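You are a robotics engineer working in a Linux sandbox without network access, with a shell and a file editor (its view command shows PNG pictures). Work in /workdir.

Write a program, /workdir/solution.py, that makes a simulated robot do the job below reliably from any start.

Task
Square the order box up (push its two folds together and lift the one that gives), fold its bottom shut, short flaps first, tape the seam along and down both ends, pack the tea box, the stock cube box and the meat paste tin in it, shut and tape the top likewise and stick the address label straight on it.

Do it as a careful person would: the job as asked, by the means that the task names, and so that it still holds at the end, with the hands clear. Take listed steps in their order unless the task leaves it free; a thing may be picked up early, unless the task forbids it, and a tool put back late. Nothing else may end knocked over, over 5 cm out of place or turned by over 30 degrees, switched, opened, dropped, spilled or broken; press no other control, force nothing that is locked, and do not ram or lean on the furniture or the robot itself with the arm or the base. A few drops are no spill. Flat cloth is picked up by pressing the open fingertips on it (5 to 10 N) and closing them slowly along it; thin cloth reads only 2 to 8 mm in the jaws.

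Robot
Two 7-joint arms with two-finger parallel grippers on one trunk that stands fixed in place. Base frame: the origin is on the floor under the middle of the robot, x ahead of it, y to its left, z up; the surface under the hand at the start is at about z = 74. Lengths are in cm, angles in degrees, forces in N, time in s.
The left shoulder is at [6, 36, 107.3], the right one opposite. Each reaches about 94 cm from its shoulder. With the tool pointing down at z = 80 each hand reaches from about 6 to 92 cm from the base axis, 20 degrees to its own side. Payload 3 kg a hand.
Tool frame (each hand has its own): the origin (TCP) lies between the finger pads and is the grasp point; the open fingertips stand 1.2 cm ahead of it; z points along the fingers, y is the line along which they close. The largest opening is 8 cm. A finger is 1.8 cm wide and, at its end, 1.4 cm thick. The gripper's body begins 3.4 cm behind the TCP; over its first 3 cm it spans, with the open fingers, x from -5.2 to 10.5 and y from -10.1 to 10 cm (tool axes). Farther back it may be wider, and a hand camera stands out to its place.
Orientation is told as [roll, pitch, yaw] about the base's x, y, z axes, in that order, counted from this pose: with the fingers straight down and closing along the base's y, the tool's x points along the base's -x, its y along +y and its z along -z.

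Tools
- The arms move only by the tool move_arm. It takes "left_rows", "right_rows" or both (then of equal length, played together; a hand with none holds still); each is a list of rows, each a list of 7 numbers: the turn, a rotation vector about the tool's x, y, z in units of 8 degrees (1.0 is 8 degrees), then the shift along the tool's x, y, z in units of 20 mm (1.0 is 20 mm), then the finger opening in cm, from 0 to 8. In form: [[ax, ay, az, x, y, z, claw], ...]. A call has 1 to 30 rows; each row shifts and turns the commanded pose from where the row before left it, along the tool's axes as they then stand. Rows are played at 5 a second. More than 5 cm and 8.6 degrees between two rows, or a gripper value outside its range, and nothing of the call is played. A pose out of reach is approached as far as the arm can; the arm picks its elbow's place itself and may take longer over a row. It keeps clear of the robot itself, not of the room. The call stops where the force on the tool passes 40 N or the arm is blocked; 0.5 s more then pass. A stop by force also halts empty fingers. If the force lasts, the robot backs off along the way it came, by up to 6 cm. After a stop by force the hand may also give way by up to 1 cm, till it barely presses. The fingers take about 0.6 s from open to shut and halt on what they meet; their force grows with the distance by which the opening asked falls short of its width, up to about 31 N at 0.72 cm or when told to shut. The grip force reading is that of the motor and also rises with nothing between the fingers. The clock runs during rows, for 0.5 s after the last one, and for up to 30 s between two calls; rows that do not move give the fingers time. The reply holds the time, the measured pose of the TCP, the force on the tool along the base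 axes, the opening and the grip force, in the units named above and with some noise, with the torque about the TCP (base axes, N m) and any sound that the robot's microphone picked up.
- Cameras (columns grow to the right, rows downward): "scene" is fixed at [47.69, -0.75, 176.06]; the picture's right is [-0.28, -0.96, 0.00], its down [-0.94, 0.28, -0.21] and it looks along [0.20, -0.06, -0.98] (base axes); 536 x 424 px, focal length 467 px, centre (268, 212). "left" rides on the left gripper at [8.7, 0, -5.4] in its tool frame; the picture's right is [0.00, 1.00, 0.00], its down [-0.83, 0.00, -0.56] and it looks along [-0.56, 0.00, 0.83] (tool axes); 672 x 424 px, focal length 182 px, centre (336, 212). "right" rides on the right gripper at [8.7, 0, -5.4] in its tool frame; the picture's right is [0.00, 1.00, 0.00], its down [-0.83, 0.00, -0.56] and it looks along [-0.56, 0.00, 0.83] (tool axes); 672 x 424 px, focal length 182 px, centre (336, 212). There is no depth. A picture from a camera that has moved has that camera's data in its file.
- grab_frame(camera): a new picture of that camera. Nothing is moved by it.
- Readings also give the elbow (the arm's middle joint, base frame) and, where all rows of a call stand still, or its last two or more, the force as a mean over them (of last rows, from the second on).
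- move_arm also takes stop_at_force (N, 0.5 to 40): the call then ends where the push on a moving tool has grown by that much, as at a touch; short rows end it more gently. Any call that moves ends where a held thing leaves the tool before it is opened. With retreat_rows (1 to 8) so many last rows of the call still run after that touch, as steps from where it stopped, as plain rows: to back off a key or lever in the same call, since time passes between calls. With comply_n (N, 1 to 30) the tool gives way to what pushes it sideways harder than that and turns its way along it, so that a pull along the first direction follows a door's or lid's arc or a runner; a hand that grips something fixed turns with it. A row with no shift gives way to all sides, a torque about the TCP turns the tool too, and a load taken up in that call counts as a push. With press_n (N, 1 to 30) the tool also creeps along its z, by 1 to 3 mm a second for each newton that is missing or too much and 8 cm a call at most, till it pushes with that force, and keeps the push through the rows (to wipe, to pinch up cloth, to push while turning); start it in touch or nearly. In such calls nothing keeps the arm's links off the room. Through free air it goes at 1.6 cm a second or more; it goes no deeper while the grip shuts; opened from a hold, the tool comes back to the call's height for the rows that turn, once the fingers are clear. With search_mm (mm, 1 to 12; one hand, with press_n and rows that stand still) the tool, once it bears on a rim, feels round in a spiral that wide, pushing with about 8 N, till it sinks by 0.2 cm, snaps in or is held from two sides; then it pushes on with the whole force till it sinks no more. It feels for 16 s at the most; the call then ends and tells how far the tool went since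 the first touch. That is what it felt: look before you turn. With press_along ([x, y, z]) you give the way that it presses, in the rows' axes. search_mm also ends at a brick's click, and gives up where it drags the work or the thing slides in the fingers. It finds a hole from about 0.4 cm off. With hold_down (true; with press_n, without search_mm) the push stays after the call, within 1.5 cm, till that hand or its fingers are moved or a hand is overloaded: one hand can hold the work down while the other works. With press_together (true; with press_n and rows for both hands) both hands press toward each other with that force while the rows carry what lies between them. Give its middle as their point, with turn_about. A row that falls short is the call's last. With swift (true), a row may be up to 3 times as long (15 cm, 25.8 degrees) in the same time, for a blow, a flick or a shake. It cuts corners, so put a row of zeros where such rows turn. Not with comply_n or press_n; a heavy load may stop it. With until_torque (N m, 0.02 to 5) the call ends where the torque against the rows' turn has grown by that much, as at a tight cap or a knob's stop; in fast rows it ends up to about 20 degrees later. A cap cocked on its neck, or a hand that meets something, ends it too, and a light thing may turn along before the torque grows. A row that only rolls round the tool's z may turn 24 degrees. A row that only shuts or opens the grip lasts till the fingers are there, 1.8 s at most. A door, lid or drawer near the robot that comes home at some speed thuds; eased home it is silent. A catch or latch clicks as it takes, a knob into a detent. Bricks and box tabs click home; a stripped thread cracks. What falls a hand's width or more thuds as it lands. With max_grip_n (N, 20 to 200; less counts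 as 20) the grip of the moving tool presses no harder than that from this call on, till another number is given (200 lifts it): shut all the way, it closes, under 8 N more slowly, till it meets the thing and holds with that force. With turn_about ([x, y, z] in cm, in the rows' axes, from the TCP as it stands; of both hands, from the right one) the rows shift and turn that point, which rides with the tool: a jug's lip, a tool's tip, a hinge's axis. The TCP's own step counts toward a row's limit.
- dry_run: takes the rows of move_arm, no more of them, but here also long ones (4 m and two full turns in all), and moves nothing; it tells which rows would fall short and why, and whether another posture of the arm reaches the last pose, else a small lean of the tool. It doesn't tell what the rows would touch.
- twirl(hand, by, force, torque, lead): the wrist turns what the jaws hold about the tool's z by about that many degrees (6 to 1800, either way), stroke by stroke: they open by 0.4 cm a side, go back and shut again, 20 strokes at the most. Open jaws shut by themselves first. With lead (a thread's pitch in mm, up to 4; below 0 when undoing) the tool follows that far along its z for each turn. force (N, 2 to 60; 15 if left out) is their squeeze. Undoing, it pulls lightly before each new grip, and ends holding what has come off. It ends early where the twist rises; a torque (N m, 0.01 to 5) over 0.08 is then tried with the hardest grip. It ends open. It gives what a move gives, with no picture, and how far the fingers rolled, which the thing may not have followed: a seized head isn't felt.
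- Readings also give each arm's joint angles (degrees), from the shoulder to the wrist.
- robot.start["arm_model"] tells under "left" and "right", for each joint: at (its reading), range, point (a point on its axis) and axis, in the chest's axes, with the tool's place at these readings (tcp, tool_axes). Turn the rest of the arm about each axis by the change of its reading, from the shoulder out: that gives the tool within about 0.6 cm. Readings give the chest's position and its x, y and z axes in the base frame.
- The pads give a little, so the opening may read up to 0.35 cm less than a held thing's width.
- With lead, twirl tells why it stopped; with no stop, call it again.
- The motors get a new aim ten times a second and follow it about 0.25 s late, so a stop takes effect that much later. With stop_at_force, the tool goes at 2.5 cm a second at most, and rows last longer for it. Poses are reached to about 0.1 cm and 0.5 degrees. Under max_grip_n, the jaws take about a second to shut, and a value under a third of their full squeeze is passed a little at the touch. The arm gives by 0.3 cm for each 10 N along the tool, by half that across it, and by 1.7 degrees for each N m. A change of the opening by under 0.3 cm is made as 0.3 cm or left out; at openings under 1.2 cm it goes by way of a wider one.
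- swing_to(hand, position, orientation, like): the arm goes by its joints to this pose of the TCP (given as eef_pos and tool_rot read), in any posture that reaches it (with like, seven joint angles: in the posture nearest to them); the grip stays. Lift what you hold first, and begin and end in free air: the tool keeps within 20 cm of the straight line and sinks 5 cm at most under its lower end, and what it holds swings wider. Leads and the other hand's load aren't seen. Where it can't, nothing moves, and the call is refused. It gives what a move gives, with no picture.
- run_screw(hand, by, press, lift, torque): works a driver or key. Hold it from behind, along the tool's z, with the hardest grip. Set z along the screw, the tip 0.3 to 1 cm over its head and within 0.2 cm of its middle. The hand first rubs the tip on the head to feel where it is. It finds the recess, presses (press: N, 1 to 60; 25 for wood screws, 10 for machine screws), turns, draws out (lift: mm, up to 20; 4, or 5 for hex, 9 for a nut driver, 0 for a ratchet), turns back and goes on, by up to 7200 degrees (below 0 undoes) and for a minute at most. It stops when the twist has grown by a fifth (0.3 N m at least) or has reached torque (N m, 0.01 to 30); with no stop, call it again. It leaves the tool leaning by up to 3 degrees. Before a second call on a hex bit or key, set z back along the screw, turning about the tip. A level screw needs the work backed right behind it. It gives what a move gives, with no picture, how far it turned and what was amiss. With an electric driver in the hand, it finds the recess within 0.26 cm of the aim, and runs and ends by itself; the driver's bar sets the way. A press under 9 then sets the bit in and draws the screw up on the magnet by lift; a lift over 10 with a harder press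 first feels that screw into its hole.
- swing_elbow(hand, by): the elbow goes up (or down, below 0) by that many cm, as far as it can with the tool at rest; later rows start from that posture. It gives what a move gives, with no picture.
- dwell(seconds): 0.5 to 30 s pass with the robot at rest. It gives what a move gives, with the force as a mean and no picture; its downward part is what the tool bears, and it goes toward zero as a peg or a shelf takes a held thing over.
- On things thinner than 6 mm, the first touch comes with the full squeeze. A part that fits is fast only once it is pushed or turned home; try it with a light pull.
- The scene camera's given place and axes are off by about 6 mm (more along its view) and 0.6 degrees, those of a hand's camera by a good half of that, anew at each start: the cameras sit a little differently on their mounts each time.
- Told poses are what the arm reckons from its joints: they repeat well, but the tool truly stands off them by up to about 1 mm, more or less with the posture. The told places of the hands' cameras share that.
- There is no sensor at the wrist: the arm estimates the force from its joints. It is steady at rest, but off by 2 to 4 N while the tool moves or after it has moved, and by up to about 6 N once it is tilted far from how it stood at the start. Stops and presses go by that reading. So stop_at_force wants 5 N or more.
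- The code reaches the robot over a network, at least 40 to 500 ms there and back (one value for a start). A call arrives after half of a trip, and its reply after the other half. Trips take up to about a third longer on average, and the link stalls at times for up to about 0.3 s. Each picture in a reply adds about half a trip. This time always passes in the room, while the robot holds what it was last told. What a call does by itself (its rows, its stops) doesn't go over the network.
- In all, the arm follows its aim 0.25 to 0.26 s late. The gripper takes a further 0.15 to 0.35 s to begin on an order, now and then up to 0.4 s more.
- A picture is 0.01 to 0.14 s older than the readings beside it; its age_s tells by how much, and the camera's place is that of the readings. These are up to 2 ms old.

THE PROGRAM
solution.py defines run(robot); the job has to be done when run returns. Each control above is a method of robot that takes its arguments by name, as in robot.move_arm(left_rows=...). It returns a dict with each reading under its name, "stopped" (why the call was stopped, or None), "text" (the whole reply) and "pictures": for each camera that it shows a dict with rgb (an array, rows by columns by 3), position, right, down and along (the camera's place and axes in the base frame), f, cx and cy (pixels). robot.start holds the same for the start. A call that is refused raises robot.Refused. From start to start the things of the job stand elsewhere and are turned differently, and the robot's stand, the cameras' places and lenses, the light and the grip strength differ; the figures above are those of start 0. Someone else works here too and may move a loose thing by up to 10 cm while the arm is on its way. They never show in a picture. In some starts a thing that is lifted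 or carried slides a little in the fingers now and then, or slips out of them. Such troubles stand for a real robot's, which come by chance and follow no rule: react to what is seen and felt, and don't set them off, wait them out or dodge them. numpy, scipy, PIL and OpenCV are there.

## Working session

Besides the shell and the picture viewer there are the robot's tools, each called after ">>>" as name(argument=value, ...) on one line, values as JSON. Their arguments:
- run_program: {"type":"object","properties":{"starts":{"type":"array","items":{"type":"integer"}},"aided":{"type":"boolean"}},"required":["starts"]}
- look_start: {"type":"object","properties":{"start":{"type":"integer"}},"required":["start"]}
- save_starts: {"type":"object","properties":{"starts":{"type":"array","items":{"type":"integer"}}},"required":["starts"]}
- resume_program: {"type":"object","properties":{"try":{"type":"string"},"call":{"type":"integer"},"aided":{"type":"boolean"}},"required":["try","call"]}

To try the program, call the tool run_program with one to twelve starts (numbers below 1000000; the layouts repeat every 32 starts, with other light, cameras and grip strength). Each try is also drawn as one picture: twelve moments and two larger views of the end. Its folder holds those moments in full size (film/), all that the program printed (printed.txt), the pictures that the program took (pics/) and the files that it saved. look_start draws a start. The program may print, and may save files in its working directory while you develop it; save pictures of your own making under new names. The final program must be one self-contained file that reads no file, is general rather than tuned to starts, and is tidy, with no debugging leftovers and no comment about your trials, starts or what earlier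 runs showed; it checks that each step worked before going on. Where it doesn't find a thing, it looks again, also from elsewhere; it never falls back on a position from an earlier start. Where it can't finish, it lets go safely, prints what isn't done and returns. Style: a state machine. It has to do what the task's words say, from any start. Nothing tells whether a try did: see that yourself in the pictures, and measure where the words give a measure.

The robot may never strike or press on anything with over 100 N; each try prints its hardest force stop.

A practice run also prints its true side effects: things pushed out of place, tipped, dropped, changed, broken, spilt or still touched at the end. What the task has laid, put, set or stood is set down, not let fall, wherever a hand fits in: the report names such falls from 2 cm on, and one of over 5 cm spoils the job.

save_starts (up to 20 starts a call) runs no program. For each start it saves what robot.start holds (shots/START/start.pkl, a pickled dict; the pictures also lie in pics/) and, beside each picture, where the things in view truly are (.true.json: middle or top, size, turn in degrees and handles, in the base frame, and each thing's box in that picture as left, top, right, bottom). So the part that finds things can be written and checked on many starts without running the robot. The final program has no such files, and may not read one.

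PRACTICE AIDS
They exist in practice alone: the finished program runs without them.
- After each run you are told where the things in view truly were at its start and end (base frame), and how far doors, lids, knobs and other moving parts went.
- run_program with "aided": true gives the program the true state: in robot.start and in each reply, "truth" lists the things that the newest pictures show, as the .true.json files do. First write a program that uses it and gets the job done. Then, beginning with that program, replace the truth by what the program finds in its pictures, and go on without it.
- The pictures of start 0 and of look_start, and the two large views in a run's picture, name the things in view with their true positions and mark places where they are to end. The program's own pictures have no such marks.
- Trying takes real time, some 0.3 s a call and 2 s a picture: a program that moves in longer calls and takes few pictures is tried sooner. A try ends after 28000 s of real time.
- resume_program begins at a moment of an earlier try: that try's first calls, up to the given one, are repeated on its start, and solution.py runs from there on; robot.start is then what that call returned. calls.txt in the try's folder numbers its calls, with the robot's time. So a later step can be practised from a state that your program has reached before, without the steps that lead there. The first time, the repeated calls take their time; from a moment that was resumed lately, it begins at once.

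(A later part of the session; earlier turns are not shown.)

```bash
cd /workdir && sed -n 460,488p src/c_job.py; echo ......; sed -n 575,1001p src/c_job.py
```

```text
        self.box = replace(self.bench, yaw=-90)
        return 'fold_short_flaps'

    # ---- folding an end shut

    def slide_box(self, goal, *shapes):
        """Look at the box. Unless it stands at the goal, take it by a long flap and slide it there."""
        arms, start = self.arms, self.find_box(*shapes)
        if start.distance(goal) < 2.5 and abs(start.yaw - goal.yaw) < 6:
            return start

        def pinch(share, up=0.0):
            spot = start.toward(goal, share)
            return (spot.point(0, -(WIDTH + BOARD) / 2, self.deck + FLAP - 2.3 + up),
                    pointing_down(spot.yaw + (180 if min(start.yaw, goal.yaw) < -55 else 0)))

        arms.travel([{'right': pinch(0, 8)}], claw=5)
        check(arms.go('right', pinch(0), step=2), 'the hand came down on the box')
        check(0.15 < arms.grip('right', 0, max_grip_n=200) < 0.8, 'the jaws missed the flap')
        check(arms.go('right', *map(pinch, np.linspace(0, 1, 13)[1:]), step=1.5), 'the box met something')
        arms.grip('right', 4)
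        arms.go('right', pinch(1, 8))
        arms.travel([{'right': pinch(0.3, 12)}])
        self.box = goal
        box = self.find_box(*shapes)
        check(box.distance(goal) < 3 and abs(box.yaw - goal.yaw) < 7, 'the box did not follow the hand')
        return box

    def fold_short_flaps(self):
......

    # ---- taping

    def tape(self):
        self.find_gun()
        self.find_box('long flaps ajar', 'short flaps shut', 'shut')
        self.done.add(f'fold the {self.end} shut')
        self.lay_strip()
        return 'inspect_tape'

    def inspect_tape(self):
        self.find_gun()
        box = self.find_box('shut', 'long flaps ajar')
        views = self.cameras.look(*SIDE)
        self.arms.cruise([{'left': (box.point(-HALF_LENGTH - 13, 5, self.deck + up), pointing_down(box.yaw, 25))}
                          for up in (17, 10)])
        views += self.cameras.look('left')
        self.rise(self.deck + 17, 'left')
        if see_tape(views, box, self.deck):
            self.done.add(f'tape the {self.end}')
        elif self.strips[self.end] < 3:
            self.lay_strip()
            raise Setback('the seam needed another strip of tape')
        return 'tidy_gun'

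    def tidy_gun(self):
        """See that the tape gun lies where it was taken from. The job does not wait long for that."""
        onward = 'take_label' if self.upright else 'turn_upright'
        if self.visits[self.stage('tidy_gun')] == self.VISITS:
            return onward
        gun, home = self.find_gun(), self.gun_home
        if not home or not gun.fallen and gun.distance(home) < 2 and abs(wrap(gun.yaw - home.yaw)) < 10:
            self.gun_home = None
            if self.box.distance(self.bench) > 6 and self.box_can_go(self.bench):
                self.draw_box(self.bench)
            return onward
        self.take_gun()
        try:
            if gun.fallen:
                self.present_gun()
        finally:
            self.return_gun()
        return 'tidy_gun'

    def lay_strip(self):
        self.take_gun()
        try:
            self.present_gun()
            self.hold_flaps()
            self.start_tape()
            self.run_tape()
            self.strips[self.end] += 1
        finally:
            self.return_gun()
        self.rise(self.deck + 12, 'left')

    def on_flaps(self, box, up):
        return placing((0.9, 0, 1.2), box.point(-9, 0, self.deck + up), rot(box.across, -12) @ axes(-Z, -box.along))

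    def hold_flaps(self):
        """The left hand holds both long flaps down near the robot's end."""
        self.arms.travel([{'left': self.on_flaps(self.box, 10)}], claw=8)
        unloaded = self.arms.force('left')
        check(self.arms.go('left', self.on_flaps(self.box, -0.2), step=1) and self.arms.bear_down('left', 22, unloaded),
              'the long flaps could not be held down')

    def draw_box(self, goal):
        """Slide the box with the fingertips on its long flaps."""
        self.park('right')
        self.hold_flaps()
        depth = self.arms.aim['left'][0][2] - self.on_flaps(self.box, 0)[0][2]
        self.arms.go('left', *[self.on_flaps(self.box.toward(goal, share), depth) for share in (0.25, 0.5, 0.75, 1)],
                     step=0.6, turn=2)
        self.box = goal
        self.rise(self.deck + 15, 'left')

    def hold_edge(self):
        """The left hand moves out of the gun's way and holds the box by its left edge."""
        arms, box = self.arms, self.box

        def pose(across, up):
            return placing((-0.9, 0, 1.2), box.point(2, across, self.deck + up),
                           axes(-box.across * sind(55) - Z * cosd(55), Z))

        position, tool_axes = arms.aim['left']
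        aside = position + 8 * Z + 24 * box.across
        arms.go('left', (position + 5 * Z, tool_axes), (aside, axes(-Z, -box.along)), step=3)
        arms.travel([{'left': p} for p in ((aside, axes(-Z, -box.across)), pose(15, 4), pose(7.6, 1.2))], claw=6)
        unloaded = arms.force('left')
        arms.go('left', pose(7.6, -0.2), step=0.4)
        arms.bear_down('left', 20, unloaded)

    def gun_grip(self, gun, up=0.0):
        shift, turn = self.gun_slip
        return placing(shift, gun.point(up=HANDLE_HEIGHT + up), axes(-Z, -gun.along) @ turn.T)

    @property
    def roller(self):
        shift, turn = self.gun_slip
        return shift + turn @ ROLLER

    def gun_pose(self, along, up, tilt=0.0, across=0.0, twist=0.0):
        """The roller at that place from the middle of the box's upper end, the gun tilted toward the robot.

        With twist, the hand rolls on against the handle and so urges the roller toward the robot.
        """
        box = self.box
        position, tool_axes = placing(self.roller, box.point(along, across, self.deck + up),
                                      rot(box.across, -tilt) @ axes(box.across, Z) @ self.gun_slip[1].T)
        return position, rot(box.across, twist) @ tool_axes

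    def allow_for_creep(self, length):
        """The gun has slid that far out of the jaws."""
        shift, turn = self.gun_slip
        self.gun_slip = shift - length * turn @ X, turn

    def holds_gun(self, hand='right'):
        return abs(self.arms.width(hand) - HANDLE_WIDTH) < 0.4

    def gun_hand(self, box, gun, margin=-0.5, ignored=()):
        """The hand that can take the gun with the box standing there, if possible the right one; or None."""
        pose = gun.point(-PLATE_OVERHANG * gun.fallen, 0, HANDLE_HEIGHT), pointing_down(gun.yaw)
        for hand in ('right', 'left') if gun.y > box.y else ('right',):
            if (not gun.pitch and spare_reach(hand, pose) > 1.5 + margin
                    and self.room_by_box(hand_outline(hand, pose, 5), 'tape gun', *ignored, box=box) > margin):
                return hand
        return None

    def toppling(self, box, gun, margin=-0.5, ignored=()):
        """The roomiest way to take a standing gun by its roll and lean it over, as (hand, poses), or None."""
        hand, axle = 'left' if gun.y > box.y + 4 else 'right', axle_height(gun.pitch)
        easy = bearing(gun.centre - SHOULDER[hand]) - 30 * SIDE[hand]
        lean = rot(gun.across, 0.8 * wrap(gun.pitch, 180))  # about square to the gun, clear of its nose and handle
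        ways, room_for = [], partial(self.room_by_box, box=box)
        for side, turn in product((1, -1), (0, 180)):
            swing, edge = easy + wrap(gun.yaw + turn - easy), gun.point(0, side * HANDLE_HEIGHT)
            position, tool_axes = placing((0, 0, 4), gun.point(up=axle), lean @ pointing_down(swing))
            poses = [(edge + tip @ (position - edge), tip @ tool_axes)
                     for tip in (rot(gun.along, -side * angle) for angle in (0, 20, 40))]
            roll = edge + side * axle * gun.across
            laid = Spot(*roll[:2], gun.yaw - side * gun.pitch).moved(-ROLL[0], side * ROLL[1])
            room = min(roll[0] - self.table_edge - 3, 92 - roll[0], *(spare_reach(hand, pose) - 1 for pose in poses))
            if room <= margin or abs(swing - easy) >= 125:
                continue
            room = min(room, room_for(outline_of('tape gun', replace(laid, fallen=side > 0)), 'tape gun') + 2,
                       *(room_for(hand_outline(hand, pose, 8), 'tape gun', *ignored) for pose in poses))
            if room > margin:
                ways.append((min(room, 3) - abs(swing - easy) / 100 - side / 4, poses))
        return (hand, max(ways, key=lambda way: way[0])[1]) if ways else None

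    def topple(self, hand, poses):
        arms, near = self.arms, shifted(poses[0], -8 * poses[0][1][:, 2])
        self.reach_over(hand, near, 8)
        arms.travel([{hand: near}], step=3)
        check(arms.go(hand, poses[0], step=0.5, stop_at_force=10), 'the hand came down on the tape gun')
        arms.grip(hand, 0, max_grip_n=20)
        arms.go(hand, *poses[1:], step=0.6, turn=3, stop_at_force=15)
        arms.grip(hand, 8)
        arms.shift({hand: -6 * arms.aim[hand][1][:, 2]}, step=1)
        self.rise(self.deck + 13, hand)

    def free_gun(self):
        """Lay the gun over, or slide it to where a hand can take it. If the box is in the way, move that first."""
        gun = self.things['tape gun']
        can_take = self.toppling if gun.pitch else self.gun_hand

        def slides(box, margin):
            shifts = islice(self.drags('tape gun', partial(can_take, box), box), 4)
            return (shift for shift in shifts if self.touch('tape gun', shift, box, margin))

        def way_to(box):
            return box.distance(self.box) + abs(box.yaw - self.box.yaw) / 5

        way = gun.pitch and self.toppling(self.box, gun)
        if way:
            self.topple(*way)
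            return
        shift = next(slides(self.box, -0.5), None)
        if shift is not None:
            self.misses['tape gun'] += 1
            self.drag('tape gun', shift)
            return
        places = [Spot(self.bench.x - back, self.bench.y + aside, self.bench.yaw + turn)
                  for back, aside, turn in product((0, 5), (-15, -8, 0, 8, 15), (-20, 0, 20))
                  if not back or self.bench.x - back > self.table_edge + 11]
        for box in sorted((box for box in places if way_to(box) > 3), key=way_to):
            if self.box_can_go(box) and (can_take(box, gun, 1.5) or next(slides(box, 1.5), None) is not None):
                self.draw_box(box)
                return
        raise Setback('there is no room to take the tape gun')

    def take_gun(self):
        """Bring the gun over its own place in the right hand, from wherever it lies, and the box to its bench."""
        gun = self.things['tape gun']
        astray = self.box.distance(self.bench) > 3.5 or abs(self.box.yaw - self.bench.yaw) > 10
        if astray and self.gun_hand(self.bench, gun) and self.box_can_go(self.bench):
            self.draw_box(self.bench)
            raise Setback('the box had to be slid back to its place')
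        hand = self.gun_hand(self.box, gun)
        if hand != 'right':
            self.gun_home = self.gun_home or gun
            (self.pass_gun if hand else self.free_gun)()
            raise Setback('the tape gun did not lie where the right hand could take it')
        # From any other side than the right it has to pass over the flaps, and its nose may droop.
        approach, lift = (22, 18) if gun.y < self.box.y - 22 else (self.deck + 12, self.deck + 21)
        if gun.y > self.box.y - 12:
            self.park('left')
        gun = self.grasp_gun('right', approach)
        self.gun_home = self.gun_home or gun
        self.arms.go('right', *[within_reach('right', self.gun_grip(gun.toward(self.gun_home, share), lift))
                                for share in (0, 0.5, 1)], step=2.5)
        if astray:
            self.return_gun()
            raise Setback('the tape gun had to be taken out of the way of the box')

    def grasp_gun(self, hand, approach):
        """Come down on its handle from that height, looking on the way. Returns where it lies."""
        arms, gun = self.arms, self.things['tape gun']
        easy = bearing(gun.centre - SHOULDER[hand]) - 45 * SIDE[hand]
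        gun = self.things['tape gun'] = replace(gun, yaw=easy + wrap(gun.yaw - easy))
        self.misses['tape gun'] += 1
        for up, back, shares in ((approach, 6, (0.5, 1)), (12, 2, (1,))):
            above = gun.point(-back, 0, HANDLE_HEIGHT + up)
            arms.travel([{hand: within_reach(hand, (above, pointing_down(gun.yaw * share)))} for share in shares],
                        claw=8)
            self.look_closely(hand, 'tape gun')
            gun = self.things['tape gun']
        self.gun_slip = BEHIND_PLATE if gun.fallen else NO_SLIP
        arms.travel([{hand: self.gun_grip(gun, 6)}], claw=5, stop_at_force=15)
        check(arms.go(hand, self.gun_grip(gun), step=0.5, stop_at_force=10), 'the hand came down on the tape gun')
        self.close_on_gun(hand)
        self.misses['tape gun'] = 0
        self.handled.add('tape gun')
        return gun

    def close_on_gun(self, hand):
        self.arms.grip(hand, 0, max_grip_n=200)
        check(self.holds_gun(hand), 'the jaws missed the tape gun')

    def pass_gun(self):
        """The left hand hangs the gun beside the box. The right one takes it from the other side and lays it down."""
        arms, box, hanging = self.arms, self.box, self.left_of_box()
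        self.park('right')
        gun = self.grasp_gun('left', self.deck + 12)
        way = [within_reach('left', self.gun_grip(gun.toward(box.moved(0, 19), share), self.deck + 21))
               for share in (0, 0.5, 1)]
        facing = hanging[0] + PLATE_OVERHANG * (Z if gun.fallen else -Z), axes(-box.across, Z)
        waiting = shifted(hanging, -14 * box.across)
        try:
            arms.travel([{'left': pose} for pose in (*way, facing)], step=2.5, turn=6)
            arms.travel([{'right': shifted(self.beside_box(), 10 * Z)}, {'right': waiting}], claw=6)
            arms.go('right', hanging, step=1.5)
            self.close_on_gun('right')
        except Setback:
            if self.holds_gun('left'):
                arms.grip('right', 6)
                self.park('right')
                arms.go('left', *way[::-1], step=2.5, turn=6)
                arms.go('left', self.gun_grip(gun), step=0.5, stop_at_force=7)
            raise
        arms.grip('left', 6)
        arms.go('left', shifted(facing, 14 * box.across), step=2)
        self.gun_slip = NO_SLIP if gun.fallen else BEHIND_PLATE
        self.return_gun()

    def left_of_box(self):
        """Where the gun hangs for the left hand to work on it."""
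        return self.box.point(0, 19, 36), axes(self.box.across, Z)

    def beside_box(self):
        """Where the gun hangs on its way between its place and the box."""
        return self.box.point(4, -28, 29), axes(self.box.across, Z)

    def present_gun(self):
        """Hang the gun beyond the far end. Its weight can turn it in the jaws, so the left hand looks how it sits."""
        arms, gun = self.arms, self.things['tape gun']
        check(self.holds_gun(), 'the tape gun slipped from the jaws')
        arms.travel([{'right': self.beside_box()}], step=2.5, turn=6)
        if gun.fallen:
            self.right_gun(turn_over=True)
        else:
            arms.travel([{'right': self.gun_pose(16.5, -2, 0, -15)}], step=2.5, turn=6)
        for last in (False, True):
            arms.travel([{'right': self.gun_pose(16.5, -2)}], step=2.5, turn=6)
            arms.travel([{'left': (self.box.point(-6, 4, self.deck + 29), pointing_down(self.box.yaw, 45))}])
            self.gun_slip = see_gun_slip(self.cameras.look('left'), arms.pose('right')) or self.gun_slip
            check(self.gun_slip[0][0] > -2.5, 'the tape gun has slid down in the jaws')
            if last or self.gun_slip[1][0, 2] < sind(6):
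                return
            self.right_gun()

    def right_gun(self, turn_over=False):
        """Hang the gun to the left of the box, where the left fingertips push it back into line with the jaws."""
        arms, box, shift, hanging = self.arms, self.box, self.gun_slip[0], self.left_of_box()
        high = shifted(hanging, (self.deck - 7) * Z)
        aside = box.point(0, 42, 36), pointing_down(box.yaw)

        def pushing(gap):
            return placing((0, 0, 1.2), hanging[0] + hanging[1] @ (shift + (-9, 0, 2.5 + gap)), axes(-box.across, Z))

        arms.travel([{'left': aside}, {'left': pushing(13)}], claw=1)
        self.rise(self.deck + 29, 'right')
        arms.travel([{'right': high}, {'right': hanging}], step=2.5)
        arms.go('left', pushing(6), step=2.5)
        arms.go('left', pushing(0), step=0.5, stop_at_force=10)
        arms.travel([{'left': pushing(13)}, {'left': aside}])
        self.gun_slip = shift, np.eye(3)
        if turn_over:
            self.turn_gun_over()
            arms.travel([{'left': aside}])
        arms.travel([{'right': high}, {'right': self.gun_pose(16.5, 11.5)}], step=2.5)

    def turn_gun_over(self):
        """The left hand takes the handle's end and turns the hanging gun half round; the right one takes it back."""
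        arms, box, hanging = self.arms, self.box, self.left_of_box()

        def at_end(up, swing=-90, across=0.0):
            return hanging[0] + (10 - PLATE_OVERHANG + up) * Z + across * box.across, pointing_down(box.yaw + swing)

        arms.travel([{'left': at_end(6, across=14)}, {'left': at_end(6)}], claw=6)
        check(arms.go('left', at_end(0), step=0.5, stop_at_force=10), 'the hand came down on the tape gun')
        self.close_on_gun('left')
        arms.grip('right', 6)
        arms.go('right', shifted(hanging, -14 * box.across), step=2)
        arms.go('left', at_end(0, 0), at_end(0, 90), turn=5)
        hanging = shifted(hanging, -PLATE_OVERHANG * Z)
        arms.go('right', shifted(hanging, -14 * box.across), shifted(hanging, -5 * box.across), hanging, step=1.5)
        self.close_on_gun('right')
        arms.grip('left', 6)
        arms.go('left', at_end(6, 90), at_end(6, 90, 14), step=2)
        self.gun_slip = NO_SLIP

    def roll(self, *points, **options):
        """Take the roller through points as gun_pose has them. Returns whether tape was heard coming off the roll."""
        self.arms.go('right', *[self.gun_pose(*point) for point in points], pivot=self.roller, **options)
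        check(self.arms.width('right') > 1, 'the tape gun slipped from the jaws')
        return 'rip' in self.arms.heard

    def start_tape(self):
        """Press the tape onto the far end and roll it up to the edge.

        The gun pries a weak grip open, but the grip stiffens the farther the handle twists in it.
        """
        wall, tilt = HALF_LENGTH + ROLLER_RADIUS - 1.1, 7
        for twist in np.interp(self.arms.grip_force('right'), (20, 28), (13, 0)) + np.array([0, 5, 10]):
            self.roll((15, -1, tilt), (15, -TAIL, tilt), step=1.5, turn=4)
            taken = self.roll((wall, -TAIL, tilt), (wall, -TAIL, tilt, 0, twist), (wall, 2.4 - TAIL, tilt, 0, twist),
                              step=0.4, turn=3)
            self.allow_for_creep(0.04 * twist)
            if taken:
                self.roll((wall, -0.4, tilt, 0, twist), (wall, -0.4, tilt), step=0.4, turn=3)
                self.roll((wall, 1.0, tilt), (wall, 1.6, tilt), (11.3, 1.9, 10), step=0.3)
                return
            self.roll((wall, 2.4 - TAIL, tilt), (15, 2.4 - TAIL, tilt), step=0.5, turn=3)
        raise Setback('the tape did not take on the far end')

    def roller_at(self):
        """How far along and how far up the roller is aimed, as gun_pose counts."""
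        position, tool_axes = self.arms.aim['right']
        offset = position + tool_axes @ self.roller - self.box.point(up=self.deck)
        return offset @ self.box.along, offset[2]

    def feel_for_wall(self):
        """Press the roller toward the near end until it bears on it. Returns how far along that is."""
        arms, along, unloaded = self.arms, self.box.along, self.arms.force('right')
        for _ in range(6):
            arms.go('right', *[arms.aim['right']] * 12, **arms.pressing('right', along, 5, unloaded))
            arms.sync('right')
            if (unloaded - arms.force('right')) @ along > 2.5 or self.roller_at()[0] > -13.3:
                break
        return min(self.roller_at()[0], -11.5)

    def run_tape(self):
        """Roll the tape along the seam and down the near end, and cut it."""
        arms, roll = self.arms, self.roll
        level = ROLLER_RADIUS - 0.2
        roll((11.3, 1.6, 10))
        arms.bear_down('right', 9, arms.force('right'))
        self.allow_for_creep(self.roller_at()[1] - level)
        roll((7.5, level, 16), step=0.5)
        self.hold_edge()
        roll((-10, level, 18), step=0.7)
        roll((-11, level, 40), (-11.5, level - 0.25, 60), (-12.2, level - 0.35, 78), step=0.4, turn=5)
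        # No tape comes off while the roller is caught on the edge. Then it has to go round it more widely.
        for out in (-14.8, -15.8, -16.8):
            roll((-13.5, 0.6, 78), (out, 0.2, 78), (out, -0.9, 78), step=0.3)
            wall = self.feel_for_wall()
            if roll((wall + 0.15, -1.5, 78), (wall + 0.33, -TAIL, 78), step=0.5):
                break
        # The blade cuts when the gun is tilted up. In a weak grip it sags, and so forces the jaws a little apart.
        for closer, up, tilt in CUTTING:
            sag = min(np.degrees((arms.width('right') - HANDLE_WIDTH) / FINGER_WIDTH), 10)
            roll((wall + closer, up - TAIL, tilt, 0, -sag), step=0.5, turn=3)
            if 'snap' in arms.heard:
                break
        roll((wall - 5, -TAIL, 41), step=1)
        roll((wall - 5, 0, 41), (wall - 4, 4, 10), (-4, 4, 5, -20), step=2.5, turn=6)

    def return_gun(self):
        """Lay the gun in its place, for as long as it stays in the jaws."""
        arms, home = self.arms, self.gun_home

        def held():
            return arms.width('right') > 1

        position, way = arms.pose('right')[0], [self.beside_box(), self.gun_grip(home, 18)]
        if np.linalg.norm((position - home.centre)[:2]) < 5:
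            del way[0]
        elif held() and (position - self.box.centre) @ self.box.across > -15:
            self.rise(self.deck + 29, 'right')
            way[0] = shifted(way[0], self.deck * Z)
        for pose in way:
            if held() and not arms.go('right', pose, step=2.5, turn=6) and held():
                with suppress(arms.robot.Refused):
                    arms.swing('right', pose)
        if held():
            arms.sync('right')
            arms.go('right', self.gun_grip(home, 1.5), step=1.5)
        if held():
            height = arms.aim['right'][0][2] - self.gun_grip(home)[0][2]
            arms.shift({'right': -(height + 0.2) * Z}, step=0.3, stop_at_force=7)
            self.things['tape gun'] = home
        arms.grip('right', 5)
        self.rise(24, 'right')

    # ---- packing
```

View /workdir/runs/143_start282/film.png

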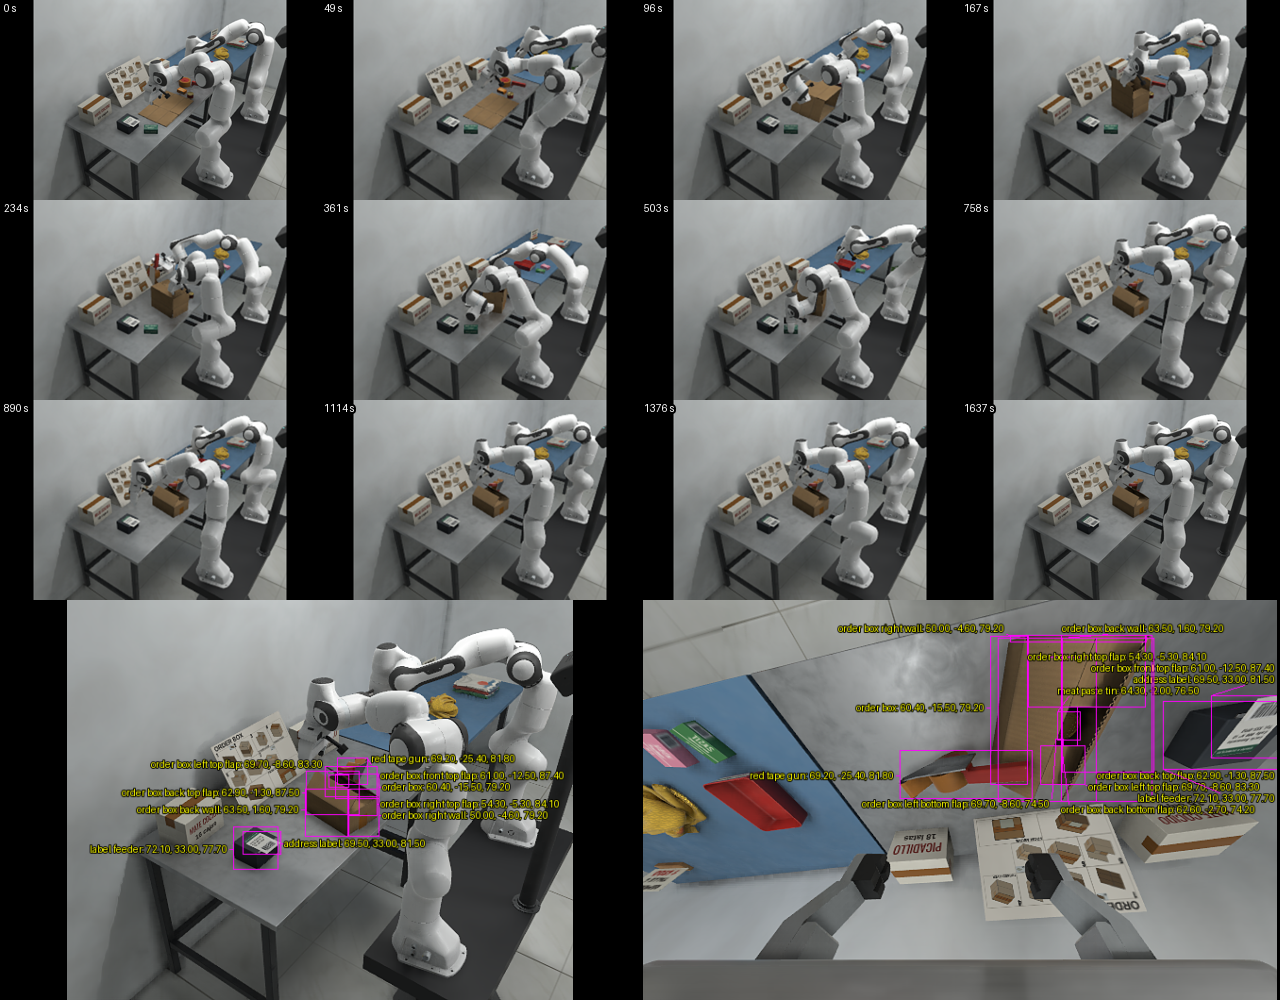

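```bash
cd /workdir && cat src/d_dev.py; awk '$2>600 && $2<800' runs/143_start282/calls.txt | head -120; cat e251.py
```

```text
# ================= development harness =================
import pickle, json, base64, traceback, sys
def astuple(s): return (s.x,s.y,s.yaw)+((s.pitch or 1,) if s.fallen else ())
LOG=open('log.txt','w')
def log(*a): print(*a,file=LOG,flush=True)
def r1(v,n=1): return str(np.round(np.asarray(v,float),n).tolist()).replace(', ',',')
class Spy:
    def __init__(s,r,n=0):
        s.r=r; s.start=r.start; s.Refused=r.Refused; s.n=n; s.truth={}; s.npic=0; s.last=None; s.shots=[]; s.note(r.start); s.clock=r.start.get('clock',0); s.tag=''; s.held=s.start['left_wrist_force'][2]>10
    def note(s,o):
        for x in o.get('truth') or []: s.truth[x['name']]=x
    def __getattr__(s,k):
        f=getattr(s.r,k)
        def g(**kw):
            s.n+=1; o=f(**kw); s.note(o)
            if 'left_eef_pos' in o: s.last={a:b for a,b in o.items() if a.endswith(('eef_pos','tool_rot','width'))}
            s.clock=o.get('clock',s.clock)
            if k=='move_arm':
                t=f"{s.n} t{s.clock:.0f}"
                for h in SIDE:
                    if h+'_rows' in kw: t+=f" {h[0]}{r1(np.array(o[h+'_eef_pos'])-[0,0,74])} F{np.round(o[h+'_wrist_force']).astype(int).tolist()} w{o[h+'_width']:.2f}{' g%.0f'%o[h+'_grasp_force'] if o[h+'_grasp_force']>8 else ''}{r1(o[h+'_tool_rot']) if JOINTS else ''}".replace(', ',',')+(f" q{np.round(o[h+'_joint angles']).astype(int).tolist()}".replace(', ',',') if JOINTS or o['stopped'] and 'changed by' not in o['stopped'] else '')
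                if 'left_rows' not in kw and s.held: t+=f" L{np.round(o['left_wrist_force']).astype(int).tolist()}".replace(', ',',')
                if 'left_rows' in kw: s.held=o['left_wrist_force'][2]>10
                ex=[l for l in o['text'].split('\n') if not l.startswith(('left','right','chest','clock','stop'))]
                st=o['stopped'] or ''
                log(t,'TOUCH' if 'changed by as much' in st else st[:200],' | '.join(ex)[:200])
            elif k=='grab_frame':
                p=o['pictures'][kw['camera']]; s.npic+=1
                s.shots.append(dict(n=s.n,cam=kw['camera'],tag=s.tag,truth=o.get('truth'),known=dict(s.truth),last=s.last,**{a:np.array(p[a]) for a in ('position','right','down','along','f','cx','cy')}))
                pickle.dump(s.shots,open('shots.pkl','wb'))
            elif k in('swing_to','swing_elbow'): log(s.n,'swing',kw['hand'],np.round(o[kw['hand']+'_joint angles']).astype(int).tolist())
            elif k=='dry_run': log(s.n,'dry',o['text'][:150])
            return o
        return g
    def state(s):
        o=''
        for n,t in sorted(s.truth.items()):
            if 'now' in t and abs(t['now'])>1.5 and n not in('order box back wall','order box right wall'): o+=''.join(w[0] for w in n.split()[2:])+f"{t['now']:.0f} "
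        t=s.truth.get('order box')
        return o+str(t and (t['centre'],t['yaw'],t['tilt']))
def true_box(T,shape,near):
    t=T['order box']; c=np.array(t['centre'])
    if shape=='flat':
        a=t['yaw']+90; return Spot(*(c-8.5*heading(a+90))[:2],a)
    if shape=='lying':
        a=t['yaw']+90; return Spot(*(c-8.85*cosd(T['order box left wall']['now'])*heading(a+90))[:2],a)
    l,r,k=[np.array(T[f'order box {n} wall']['centre']) for n in ('left','right','back')]
    a=near.yaw+wrap(bearing(l-r)-near.yaw,180)
    return Spot(*((l+r)/2)[:2],a)
def true_thing(T,name):
    if name=='tape gun':
        t=T['red tape gun']; return Spot(*(np.array(t['handles'][0])+6.1*heading(t['yaw']))[:2],t['yaw'])
    if name=='label':
        t=T['address label']; return Spot(*t['centre'][:2],t['yaw']+90)
    t=T[name]; return Spot(*t['centre'][:2],t['yaw'])
# truth checks
SPY=None; SUP=[]
def _err(v,t,per=360):
    d=v.centre-t.centre; return r1([d@t.along,d@t.across,wrap(v.yaw-t.yaw,per)])
_locate=locate
def locate(*a,**k):
    o=_locate(*a,**k); SUP.append(r1(o[1],2)); return o
def _sup():
    o=''.join(SUP); SUP.clear(); return o
def _tag(views,t):
    for s in SPY.shots[-len(views):]: s['tag']=s['tag'] or t
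    pickle.dump(SPY.shots,open('shots.pkl','wb'))
_see_box,_see_thing,_see_label,_see_tape=see_box,see_thing,see_label,see_tape
THINGS=[]
def see_box(views,shapes,yaw,deck):
    if THINGS: log('   things',' '.join(THINGS)); THINGS.clear()
    o=_see_box(views,shapes,yaw,deck); _tag(views,f'box:{shapes[0]}:{int(deck<15)}'); e=''
    try: e='err'+_err(o[1],true_box(SPY.truth,o[0],o[1]),180)+' '+SPY.state()
    except Exception: pass
    log(f'   BOX p{SPY.npic-len(views)}',shapes[0],'->',o and (o[0]+r1(astuple(o[1]))),_sup(),e); return o
def see_thing(views,name,taken,near=None,sure=0.68,anyhow=False):
    o=_see_thing(views,name,taken,near,sure,anyhow); e=''
    try: e='err'+_err(o,true_thing(SPY.truth,name),1 if 'tin' in name else 180)
    except Exception: pass
    if near and sure==0.68 and sys._getframe(2).f_code.co_name=='see': THINGS.append(f"{name.split()[0]}{_sup()}{e if o else '-'}"+(f' MOVED {o.distance(near):.1f}' if o and o.distance(near)>1.5 else '')); return o
    _tag(views,'thing:'+name)
    t=SPY.truth.get({'tape gun':'red tape gun'}.get(name,name))
    log(f'   THING p{SPY.npic-len(views)}',name,o and r1(astuple(o)),_sup(),e,t and (t['centre'],t['yaw'],t['tilt'])); return o
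def see_label(views,near,height):
    o=_see_label(views,near,height); e=''; _tag(views,'label')
    try: e='err'+_err(o,true_thing(SPY.truth,'label'),180)
    except Exception: pass
    t=SPY.truth.get('address label')
    log(f'   LABEL p{SPY.npic-len(views)}',o and r1(astuple(o)),_sup(),e,t and (t['centre'],t['yaw'],t['tilt'])); return o
def see_tape(views,box,deck):
    o=_see_tape(views,box,deck); _tag(views,'tape'); log(f'   TAPE p{SPY.npic-len(views)}',o); return o or TRUE
_see_dropped_gun=see_dropped_gun
def see_dropped_gun(views,taken,lf):
    o=_see_dropped_gun(views,taken,lf); t=SPY.truth.get('red tape gun'); m=[round(float(np.mean(json.loads(x))),2) for x in SUP]; SUP.clear()
    log(f'   DROPPED p{SPY.npic-len(views)}',o and r1(astuple(o)),m,t and (t['centre'],t['yaw'],t['tilt'],t['handles'])); return o
_see_in_box=see_in_box
def see_in_box(view,name,box):
    o=_see_in_box(view,name,box); _tag([view],'inbox'); t=SPY.truth.get(name); e=''
    if t: d=np.array(t['centre'])-box.centre; e=f"{r1([d@box.along,d@box.across,d[2]])} yaw {wrap(t['yaw']-box.yaw,180):.0f} tilt {t['tilt']}"
    log(f'   INBOX p{SPY.npic-1}',name,o,e); return o
_see_gun_slip=see_gun_slip
def see_gun_slip(views,pose):
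    o=_see_gun_slip(views,pose); _tag(views,'slip'); t=SPY.truth.get('red tape gun'); e=''
    if t:
        c,h=[(np.array(q)-pose[0])@pose[1] for q in (t['centre'],t['handles'][0])]; d=unit((h-c)*(1,0,1)); e=f"true {r1(h*(1,0,1)-6.1*d)} {np.degrees(np.arctan2(-d[2],d[0])):.1f}"
    log(f'   SLIP p{SPY.npic-1}',o and (r1(o[0]),round(np.degrees(np.arctan2(o[1][0,2],o[1][0,0])),1)),_sup(),e); return o
def in_hand(job,hand,name,tag):
    spy=job.arms.robot
    if not spy.truth or not TRUE: return
    job.cameras.look(hand); _tag([0],'held:'+tag); t=spy.truth.get(name); p,R=job.arms.pose(hand)
    if t: log(f'   HELD p{spy.npic-1}',tag,r1((np.array(t['centre'])-p)@R),[r1((np.array(h)-p)@R) for h in t.get('handles',[])],t['yaw'],t['tilt'])
_move=Arms.move
def move(s,path,*a,**k):
    ok=_move(s,path,*a,**k)
    if not ok and not s.reading['stopped']:
        for h in path[-1]:
            miss=np.linalg.norm(s.pose(h)[0]-path[-1][h][0])
            if miss>1:
                t=s.robot.r.dry_run(**{h+'_rows':s.rows(h,[path[-1][h]])})['text']; s.robot.n+=1
                log(f'   SHORT {h} by {miss:.1f} q',np.round(s.reading[h+'_joint angles']).astype(int).tolist(),'elbow',r1(s.reading[h+'_elbow'],0),t[:300].replace('\n',' | '))
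    return ok
Arms.move=move
class DevJob(Job):
    def step(s,state):
        spy=s.arms.robot
        d={k:v for k,v in s.__dict__.items() if k not in('arms','cameras')}
        e=dict(errors=s.cameras.errors)
        blob=plain(dict(state=state,job=d,eyes=e,claw=s.arms.claw,aim=s.arms.aim,reading={k:v for k,v in s.arms.reading.items() if k not in('pictures','truth','arm_model')},truth=spy.truth,n=spy.n))
        pickle.dump(blob,open(f'state_{spy.n}.pkl','wb'))
        log(f'== {state} call {spy.n} t{spy.clock:.0f}')
        if state in STOP and s.started: raise SystemExit
        s.started=True
        try: return super().step(state)
        except Setback as e:
            log('SETBACK',e)
            if HALT: print('SETBACK',state,e); raise SystemExit
            raise
    def hold_edge(s):
        in_hand(s,'right','red tape gun','gun mid'); super().hold_edge()
    def run_tape(s):
        super().run_tape(); in_hand(s,'right','red tape gun','gun done')
    def stow(s,name,entry,goal):
        in_hand(s,STOWAGE[name].hand,name,name); super().stow(name,entry,goal)
    def calibrate(s):
        o=super().calibrate(); pickle.dump(s.cameras.errors,open('errors.pkl','wb')); log('   CAL',s.table_edge,[r1(e,2) for e in s.cameras.errors.values()]); return o
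def plain(x):
    if isinstance(x,Spot): return ('Spot',x.x,x.y,x.yaw,x.fallen,x.pitch)
    if isinstance(x,dict): return {k:plain(v) for k,v in x.items()}
    return x
def unplain(x):
    if isinstance(x,tuple) and len(x) in(4,5,6) and isinstance(x[0],str) and x[0]=='Spot': return Spot(*x[1:])
    if isinstance(x,dict): return {k:unplain(v) for k,v in x.items()}
    return x
def run(robot):
    B=unplain(pickle.loads(base64.b64decode(RESUME))) if RESUME else None
    if B: B["job"]["misses"]=Counter(B["job"].get("misses",B["job"].get("bumps",{})))
    if B: B["job"]["visits"]=Counter(B["job"].get("visits",{})); B['state']={'label':'take_label'}.get(B['state'],B['state'])
    if B: B["job"]["strips"]=Counter(B["job"].get("strips",{}))
    if B and B["job"].get("blank"): B["job"].setdefault("table_edge",B["job"]["blank"].x-19)
    if B: B["job"].setdefault("handled",{'tape gun'} if B["job"]["gun_home"] else set())
    spy=Spy(robot,B['n'] if B else 0)
    if B: spy.start=B['reading']; spy.truth={**B['truth'],**spy.truth}
    job=DevJob(spy)
    globals()['SPY']=spy
    if B:
        job.__dict__.update(B['job']); job.cameras.__dict__.update(B['eyes']); job.arms.claw=B['claw']; job.arms.aim=B['aim']
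    job.started=False
    try:
        if 'experiment' in globals(): experiment(job,spy)
        else: job.run(*([B['state']] if B else []))
    except SystemExit: pass
    except Exception: print(traceback.format_exc()[-900:])
    log('END',spy.state())
325 602.9 s move_arm
326 604.5 s move_arm
327 607.0 s move_arm
328 610.0 s move_arm
329 616.0 s move_arm
330 618.5 s move_arm
331 619.3 s move_arm
332 620.3 s move_arm
333 621.1 s move_arm
334 622.9 s move_arm
335 626.4 s move_arm
336 630.0 s move_arm
337 633.5 s move_arm
338 635.1 s move_arm
339 638.6 s move_arm
340 641.5 s move_arm
341 644.0 s move_arm
342 645.4 s move_arm
343 648.6 s move_arm
344 648.7 s grab_frame
345 648.9 s grab_frame
346 650.5 s move_arm
347 650.6 s grab_frame
348 650.8 s grab_frame
349 654.0 s move_arm
350 654.1 s grab_frame
351 655.5 s move_arm
352 655.6 s grab_frame
353 659.0 s move_arm
354 662.0 s move_arm
355 663.4 s move_arm
356 666.0 s move_arm
357 670.6 s move_arm
358 672.1 s move_arm
359 672.9 s move_arm
360 673.9 s move_arm
361 675.1 s move_arm
362 676.0 s move_arm
363 679.8 s move_arm
364 679.9 s grab_frame
365 680.1 s grab_frame
366 683.2 s move_arm
367 683.3 s grab_frame
368 683.5 s grab_frame
369 686.9 s move_arm
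370 687.0 s grab_frame
371 687.2 s grab_frame
372 689.8 s move_arm
373 689.9 s grab_frame
374 690.1 s grab_frame
375 697.0 s move_arm
376 697.1 s grab_frame
377 697.3 s grab_frame
378 704.7 s move_arm
379 704.8 s grab_frame
380 705.0 s grab_frame
381 713.0 s move_arm
382 713.1 s grab_frame
383 713.3 s grab_frame
384 716.0 s move_arm
385 716.1 s grab_frame
386 716.3 s grab_frame
387 719.2 s move_arm
388 719.3 s grab_frame
389 719.5 s grab_frame
390 721.9 s move_arm
391 722.1 s grab_frame
392 722.3 s grab_frame
393 724.3 s move_arm
394 724.4 s grab_frame
395 724.6 s grab_frame
396 727.0 s move_arm
397 727.2 s grab_frame
398 727.4 s grab_frame
399 758.5 s move_arm
400 759.5 s move_arm
401 760.3 s move_arm
402 761.9 s move_arm
403 766.9 s swing_to
404 767.0 s grab_frame
405 767.2 s grab_frame
406 769.8 s move_arm
407 769.9 s grab_frame
408 770.1 s grab_frame
409 773.5 s move_arm
410 773.6 s grab_frame
411 773.8 s grab_frame
412 775.6 s move_arm
413 775.7 s grab_frame
414 775.9 s grab_frame
415 783.0 s move_arm
416 783.1 s grab_frame
417 783.3 s grab_frame
418 789.9 s move_arm
419 790.0 s grab_frame
420 790.2 s grab_frame
421 797.8 s move_arm
422 797.9 s grab_frame
423 798.1 s grab_frame

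def experiment(job,spy):
    job.cameras.errors={h:np.array(v) for h,v in {'left': [0.23313236309368657, -0.11186471872899421, 0.3478922961080726, -0.04494675315303756, -0.132822188511636, -0.34964814951138656], 'right': [0.0778149147786971, -0.22059096019820698, 0.10969106327604827, 0.4120331664365768, 0.1180260413983666, -0.0258105729499537]}.items()}
    job.table_edge=49.75; job.blank=Spot(66,-10,18); job.bench=Spot(62,-8.5,-12); job.box=Spot(62,-8.5,-12)
    job.gun_home=Spot(74.4,-58.6,14); job.things={'tape gun':job.gun_home,'label feeder':Spot(85.4,19.4,34)}
    job.handled={'tape gun',*GOODS}; job.packed=set(GOODS); job.upright=True; job.done=set(STEPS[:5]); job.strips['bottom']=1
    job.run('tape')
```

```bash
cd /workdir && grep -n "def see_dropped_gun" -A48 src/b_vision.py; grep -n "def see_box" -A32 src/b_vision.py; sed -n 404,420p src/c_job.py; sed -n 1096,1157p src/c_job.py
```

```text
340:def see_dropped_gun(views, taken, likely_flat):
341-    """Where the gun is and how it lies or stands, or None. It takes views from several sides to tell."""
342-    def attempt(faces, height=0.0, **how):
343-        spot, _ = locate(views, 'red', lambda: faces, all_over(range(-144, 216, 9)), height=height, taken=taken)
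344-        spot, support = locate(views, 'red', lambda: faces, around(spot, 0, 0), height=height)
345-        return replace(spot, **how), support
346-
347-    def on_edge(pitch):
348-        turn = rot(Y, pitch) @ rot(X, -90)
349-        return attempt([(face - ROLL) @ turn.T for face in HANDLE], axle_height(pitch), fallen=True, pitch=pitch)
350-
351-    spot, support = max(attempt(LOOKS['tape gun'][1]), attempt(PLATE_UP, fallen=True), *map(on_edge, BLOCKS_ON_EDGE),
352-                        key=lambda found: found[1].mean() + 0.1 * (likely_flat and not found[0].pitch))
353-    return spot if np.sum(support > 0.45) >= 3 else None
354-
355-
356-def see_in_box(view, name, box):
357-    """Whether some square centimetres of the thing's colour show inside the box, however it lies there."""
358-    floor = np.array([box.point(along / 2, across / 2, 3) for along, across in product(range(-22, 23), range(-16, 17))])
359-    shows = view.share(FALLEN_LOOKS[name][0], floor) > 0.7
360-    if name == 'stock cube box':  # the tape in the seam has its colour, but lies in the shade
361-        shows &= view.sample(view.light, view.project(floor)) > -1
362-    return shows.sum() / 4 > 6
363-
364-
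365-def see_gun_slip(views, pose):
366-    """How the gun has shifted and turned in the jaws of the hand at that pose, in its tool frame, or None."""
367-    # It can only move in the plane of the pads, so that plane takes the table's place.
368-    plane = pose[1][:, (0, 2, 1)] * (-1, 1, 1)
369-    for view in views:
370-        view.position, view.axes = (view.position - pose[0]) @ plane + TABLE * Z, plane.T @ view.axes
371-    handle = [(face - HANDLE_HEIGHT * Z)[:, (0, 2, 1)] * (1, -1, 1) for face in HANDLE]
372-    spot, support = locate(views, 'red', lambda: handle, grid(range(-1, 12), (-1, 0, 1), range(-20, 25, 4)))
373-    return (np.array([-spot.x, 0, spot.y]), rot(Y, spot.yaw)) if support.max() > 0.5 else None
374-
375-
376-def see_label(views, near, height):
377-    spot, support = locate(views, 'white', lambda: LABEL_PAPER, around(near, 7.5, 30), height=height)
378-    return spot if support.max() > 0.7 else None
379-
380-
381-def see_tape(views, box, deck):
382-    """Whether tape covers both sides of the seam and runs down the near end."""
383-    def covered(points, beside):
384-        def strength(view, across):
385-            return view.sample(view.strength, view.project(points + across * box.across), np.nan)
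386-        return max(np.mean(np.minimum(strength(view, -0.6), strength(view, 0.6))
387-                           > np.fmin(strength(view, -beside), strength(view, beside)) + 0.08) for view in views)
388-    return (covered(np.array([box.point(along, 0, deck) for along in range(-11, 12)]), 6) > 0.85
297:def see_box(views, shapes, yaw, deck):
298-    """Which of the shapes the box has and where it is, or None. The first shape has the benefit of the doubt."""
299-    models = {'flat': (partial(lying_tube, 2), ()), 'lying': (lying_tube, (63,)),
300-              **{shape: (partial(standing_box, deck), (90, *angles)) for shape, angles in FLAP_ANGLES.items()}}
301-    spots = grid(np.arange(48, 87, 2), np.arange(-40, 21, 2), yaw + np.arange(-25, 26, 10))
302-    fits = {shape: locate(views, 'card', models[shape][0], spots, models[shape][1], tries=2) for shape in shapes}
303-    shape = max(fits, key=lambda shape: fits[shape][1].mean() + 0.08 * (shape == shapes[0]))
304-    spot, support = fits[shape]
305-    return (shape, replace(spot, yaw=wrap(spot.yaw + 35, 180) - 35)) if support.mean() > 0.55 else None
306-
307-
308-def facing_lid(views, tin):
309-    """A fallen tin has much the same outline from all sides. Its golden ends tell how it is turned."""
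310-    view = max(views, key=lambda view: view.share('red', sheet(circle(1.5, tin.x, tin.y), TABLE + 4)).sum())
311-
312-    def lid_seen(spot):
313-        facing = unit(view.position - spot.point(up=2.7)) @ spot.across
314-        lid = np.array([spot.point(along, 1.9 * np.sign(facing), up) for along, up in circle(1.8, 0, 2.7)])
315-        return abs(facing) * (view.share('gold', lid).mean() - 0.5)
316-
317-    return max((replace(tin, yaw=yaw) for yaw in range(0, 180, 5)), key=lid_seen)
318-
319-
320-def see_thing(views, name, taken, near=None, sure=0.68, anyhow=False):
321-    """Where the thing is, or None. With anyhow it may have fallen, else it lies as it did."""
322-    def attempt(fallen):
323-        colour, faces, yaws = (FALLEN_LOOKS if fallen else LOOKS)[name]
324-        if anyhow:
325-            yaws = FALLEN_LOOKS[name][2]
326-        elif near and name == 'tape gun':
327-            yaws = near.yaw + np.array(LOOKS[name][2])
328-        places = around(near, 12, 0) if near else all_over([0])
329-        spots = np.vstack([places * (1, 1, 0) + (0, 0, yaw) for yaw in yaws])
        self.rise(26)

    def benches(self):
        """Places for the box, about where the blank lay."""
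        xs = np.unique(np.maximum(np.arange(60, 68), self.table_edge + 8))
        ys = np.arange(min(self.blank.y - 12, -8), max(self.blank.y + 12, -6))
        return [Spot(x, y, -12) for x, y in product(xs, ys)]

    def choose_bench(self):
        """The roomiest of them that is far enough out for the right arm to tape the near end."""
        def merit(spot):
            room = min(self.room(spot.centre) - 17.5, self.room(spot.centre, *GOODS, 'tape gun') - 21)
            return min(room, 0) + 0.1 * min(room, 4) - 0.05 * abs(spot.y + 8) - 0.1 * abs(spot.x - 62)

        far_enough = [spot for spot in self.benches() if np.linalg.norm((spot.centre - SHOULDER['right'])[:2]) > 61.5]
        return max(far_enough, key=merit)

    def drags(self, name, can_take, box):
        """The slides that let the hand take the thing, the shortest first; after them those that shove goods."""
        spot = self.things[name]
        corners = outline_of(name, spot)
        least, most = min(0, self.table_edge + 6 - corners[:, 0].mean()), max(0, 88 - corners[:, 0].max())
        steps = range(-20, 21, 2)
        shifts = sorted(grid([dx for dx in steps if least <= dx <= most], steps, [0]), key=np.linalg.norm)
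        for (shoved, margin), shift in product(product(((), GOODS), (1.5, 0.7)), shifts[1:]):
            if can_take(replace(spot, x=spot.x + shift[0], y=spot.y + shift[1]), margin, shoved):
                rooms = [self.room_by_box(corners + share * shift, name, *shoved, box=box)
                         for share in np.linspace(0, 1, 6)]
                if min(rooms) > min(rooms[0], 1) - 0.1:
                    yield shift

    def touch(self, name, shift, box, margin=-0.5):
        """How to put the fingertips on top of a thing for that slide, as (hand, opening, pose), or None."""
        spot = self.things[name]
        (length, width, height, *middle), *other_blocks = blocks_of(name, spot)
        lead = 1.2 * unit(shift) + spot.along * (unit(shift) @ spot.along) * (length - width) / 2
        top = spot.point(*middle, height) + lead
        hand = 'left' if top[1] > box.y + 4 else 'right'
        ahead = bearing(top - SHOULDER[hand])

        def leaning(tip, toward, lean, swing):
            return placing(tip, top, rot(heading(toward + 90), -lean) @ pointing_down(toward + swing))

        def room(opening, pose):
            return min(3, *(min(spare_reach(hand, at), self.room_by_box(hand_outline(hand, at, opening), name, box=box))
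                            for at in (pose, shifted(pose, shift / 2), shifted(pose, shift))))

        ways = [(1, leaning((0.9, 0, 1.2), ahead, lean, -SIDE[hand] * turn))
                for lean, turn in product((10, 14), range(-90, 91, 15))]
        if spot.pitch:
            ways = [way for way in ways if clearance(hand_outline(hand, way[1], 1), spot, other_blocks) > 0]
        # With open jaws, the edge of the far pad reaches farther. The near finger then hangs beside the thing.
        elif max(room(*way) for way in ways) < margin:
            lean, back = min(30, np.degrees(np.arcsin((height - 0.5) / 9.4))), 1.5 if other_blocks else 0
            poses = [shifted(leaning((0, -4 * side, 1.2), ahead + turn, lean, 90 * side), -back * heading(ahead + turn))
                     for side, turn in product((SIDE[hand], -SIDE[hand]), (0, -15, 15, -30, 30))]
            beside = other_blocks or blocks_of(name, spot)
            ways = [(8, pose) for pose in poses if clearance(hand_outline(hand, pose, 8), spot, beside) > -0.5]
        best = max(ways, key=lambda way: room(*way), default=None)
        return (hand, *best) if best and room(*best) > margin else None

    def reach_over(self, hand, pose, opening):
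        """Bring the hand high over a pose beside the box, with the other one out of the way."""
        self.park('left' if hand == 'right' else 'right')
        back = unit((SHOULDER[hand] - pose[0]) * (1, 1, 0))
        above = shifted(pose, (TABLE + self.deck + 16 - pose[0][2]) * Z + 3 * back)
        self.arms.cruise([{hand: shifted(above, 5 * back)}, {hand: above}], claw=opening)
        self.arms.raise_elbow(hand)

    def drag(self, name, shift):
        """Slide a thing with the fingertips on its top."""
        spot, touch = self.things[name], self.touch(name, shift, self.box)
        check(touch, f'there is no room to slide the {name}')
        hand, opening, pose = touch
        self.reach_over(hand, pose, opening)
        self.handled.add(name)
        self.slide(hand, pose, shift, 7 if name in GOODS else 14)
        self.things[name] = replace(spot, x=spot.x + shift[0], y=spot.y + shift[1])
```

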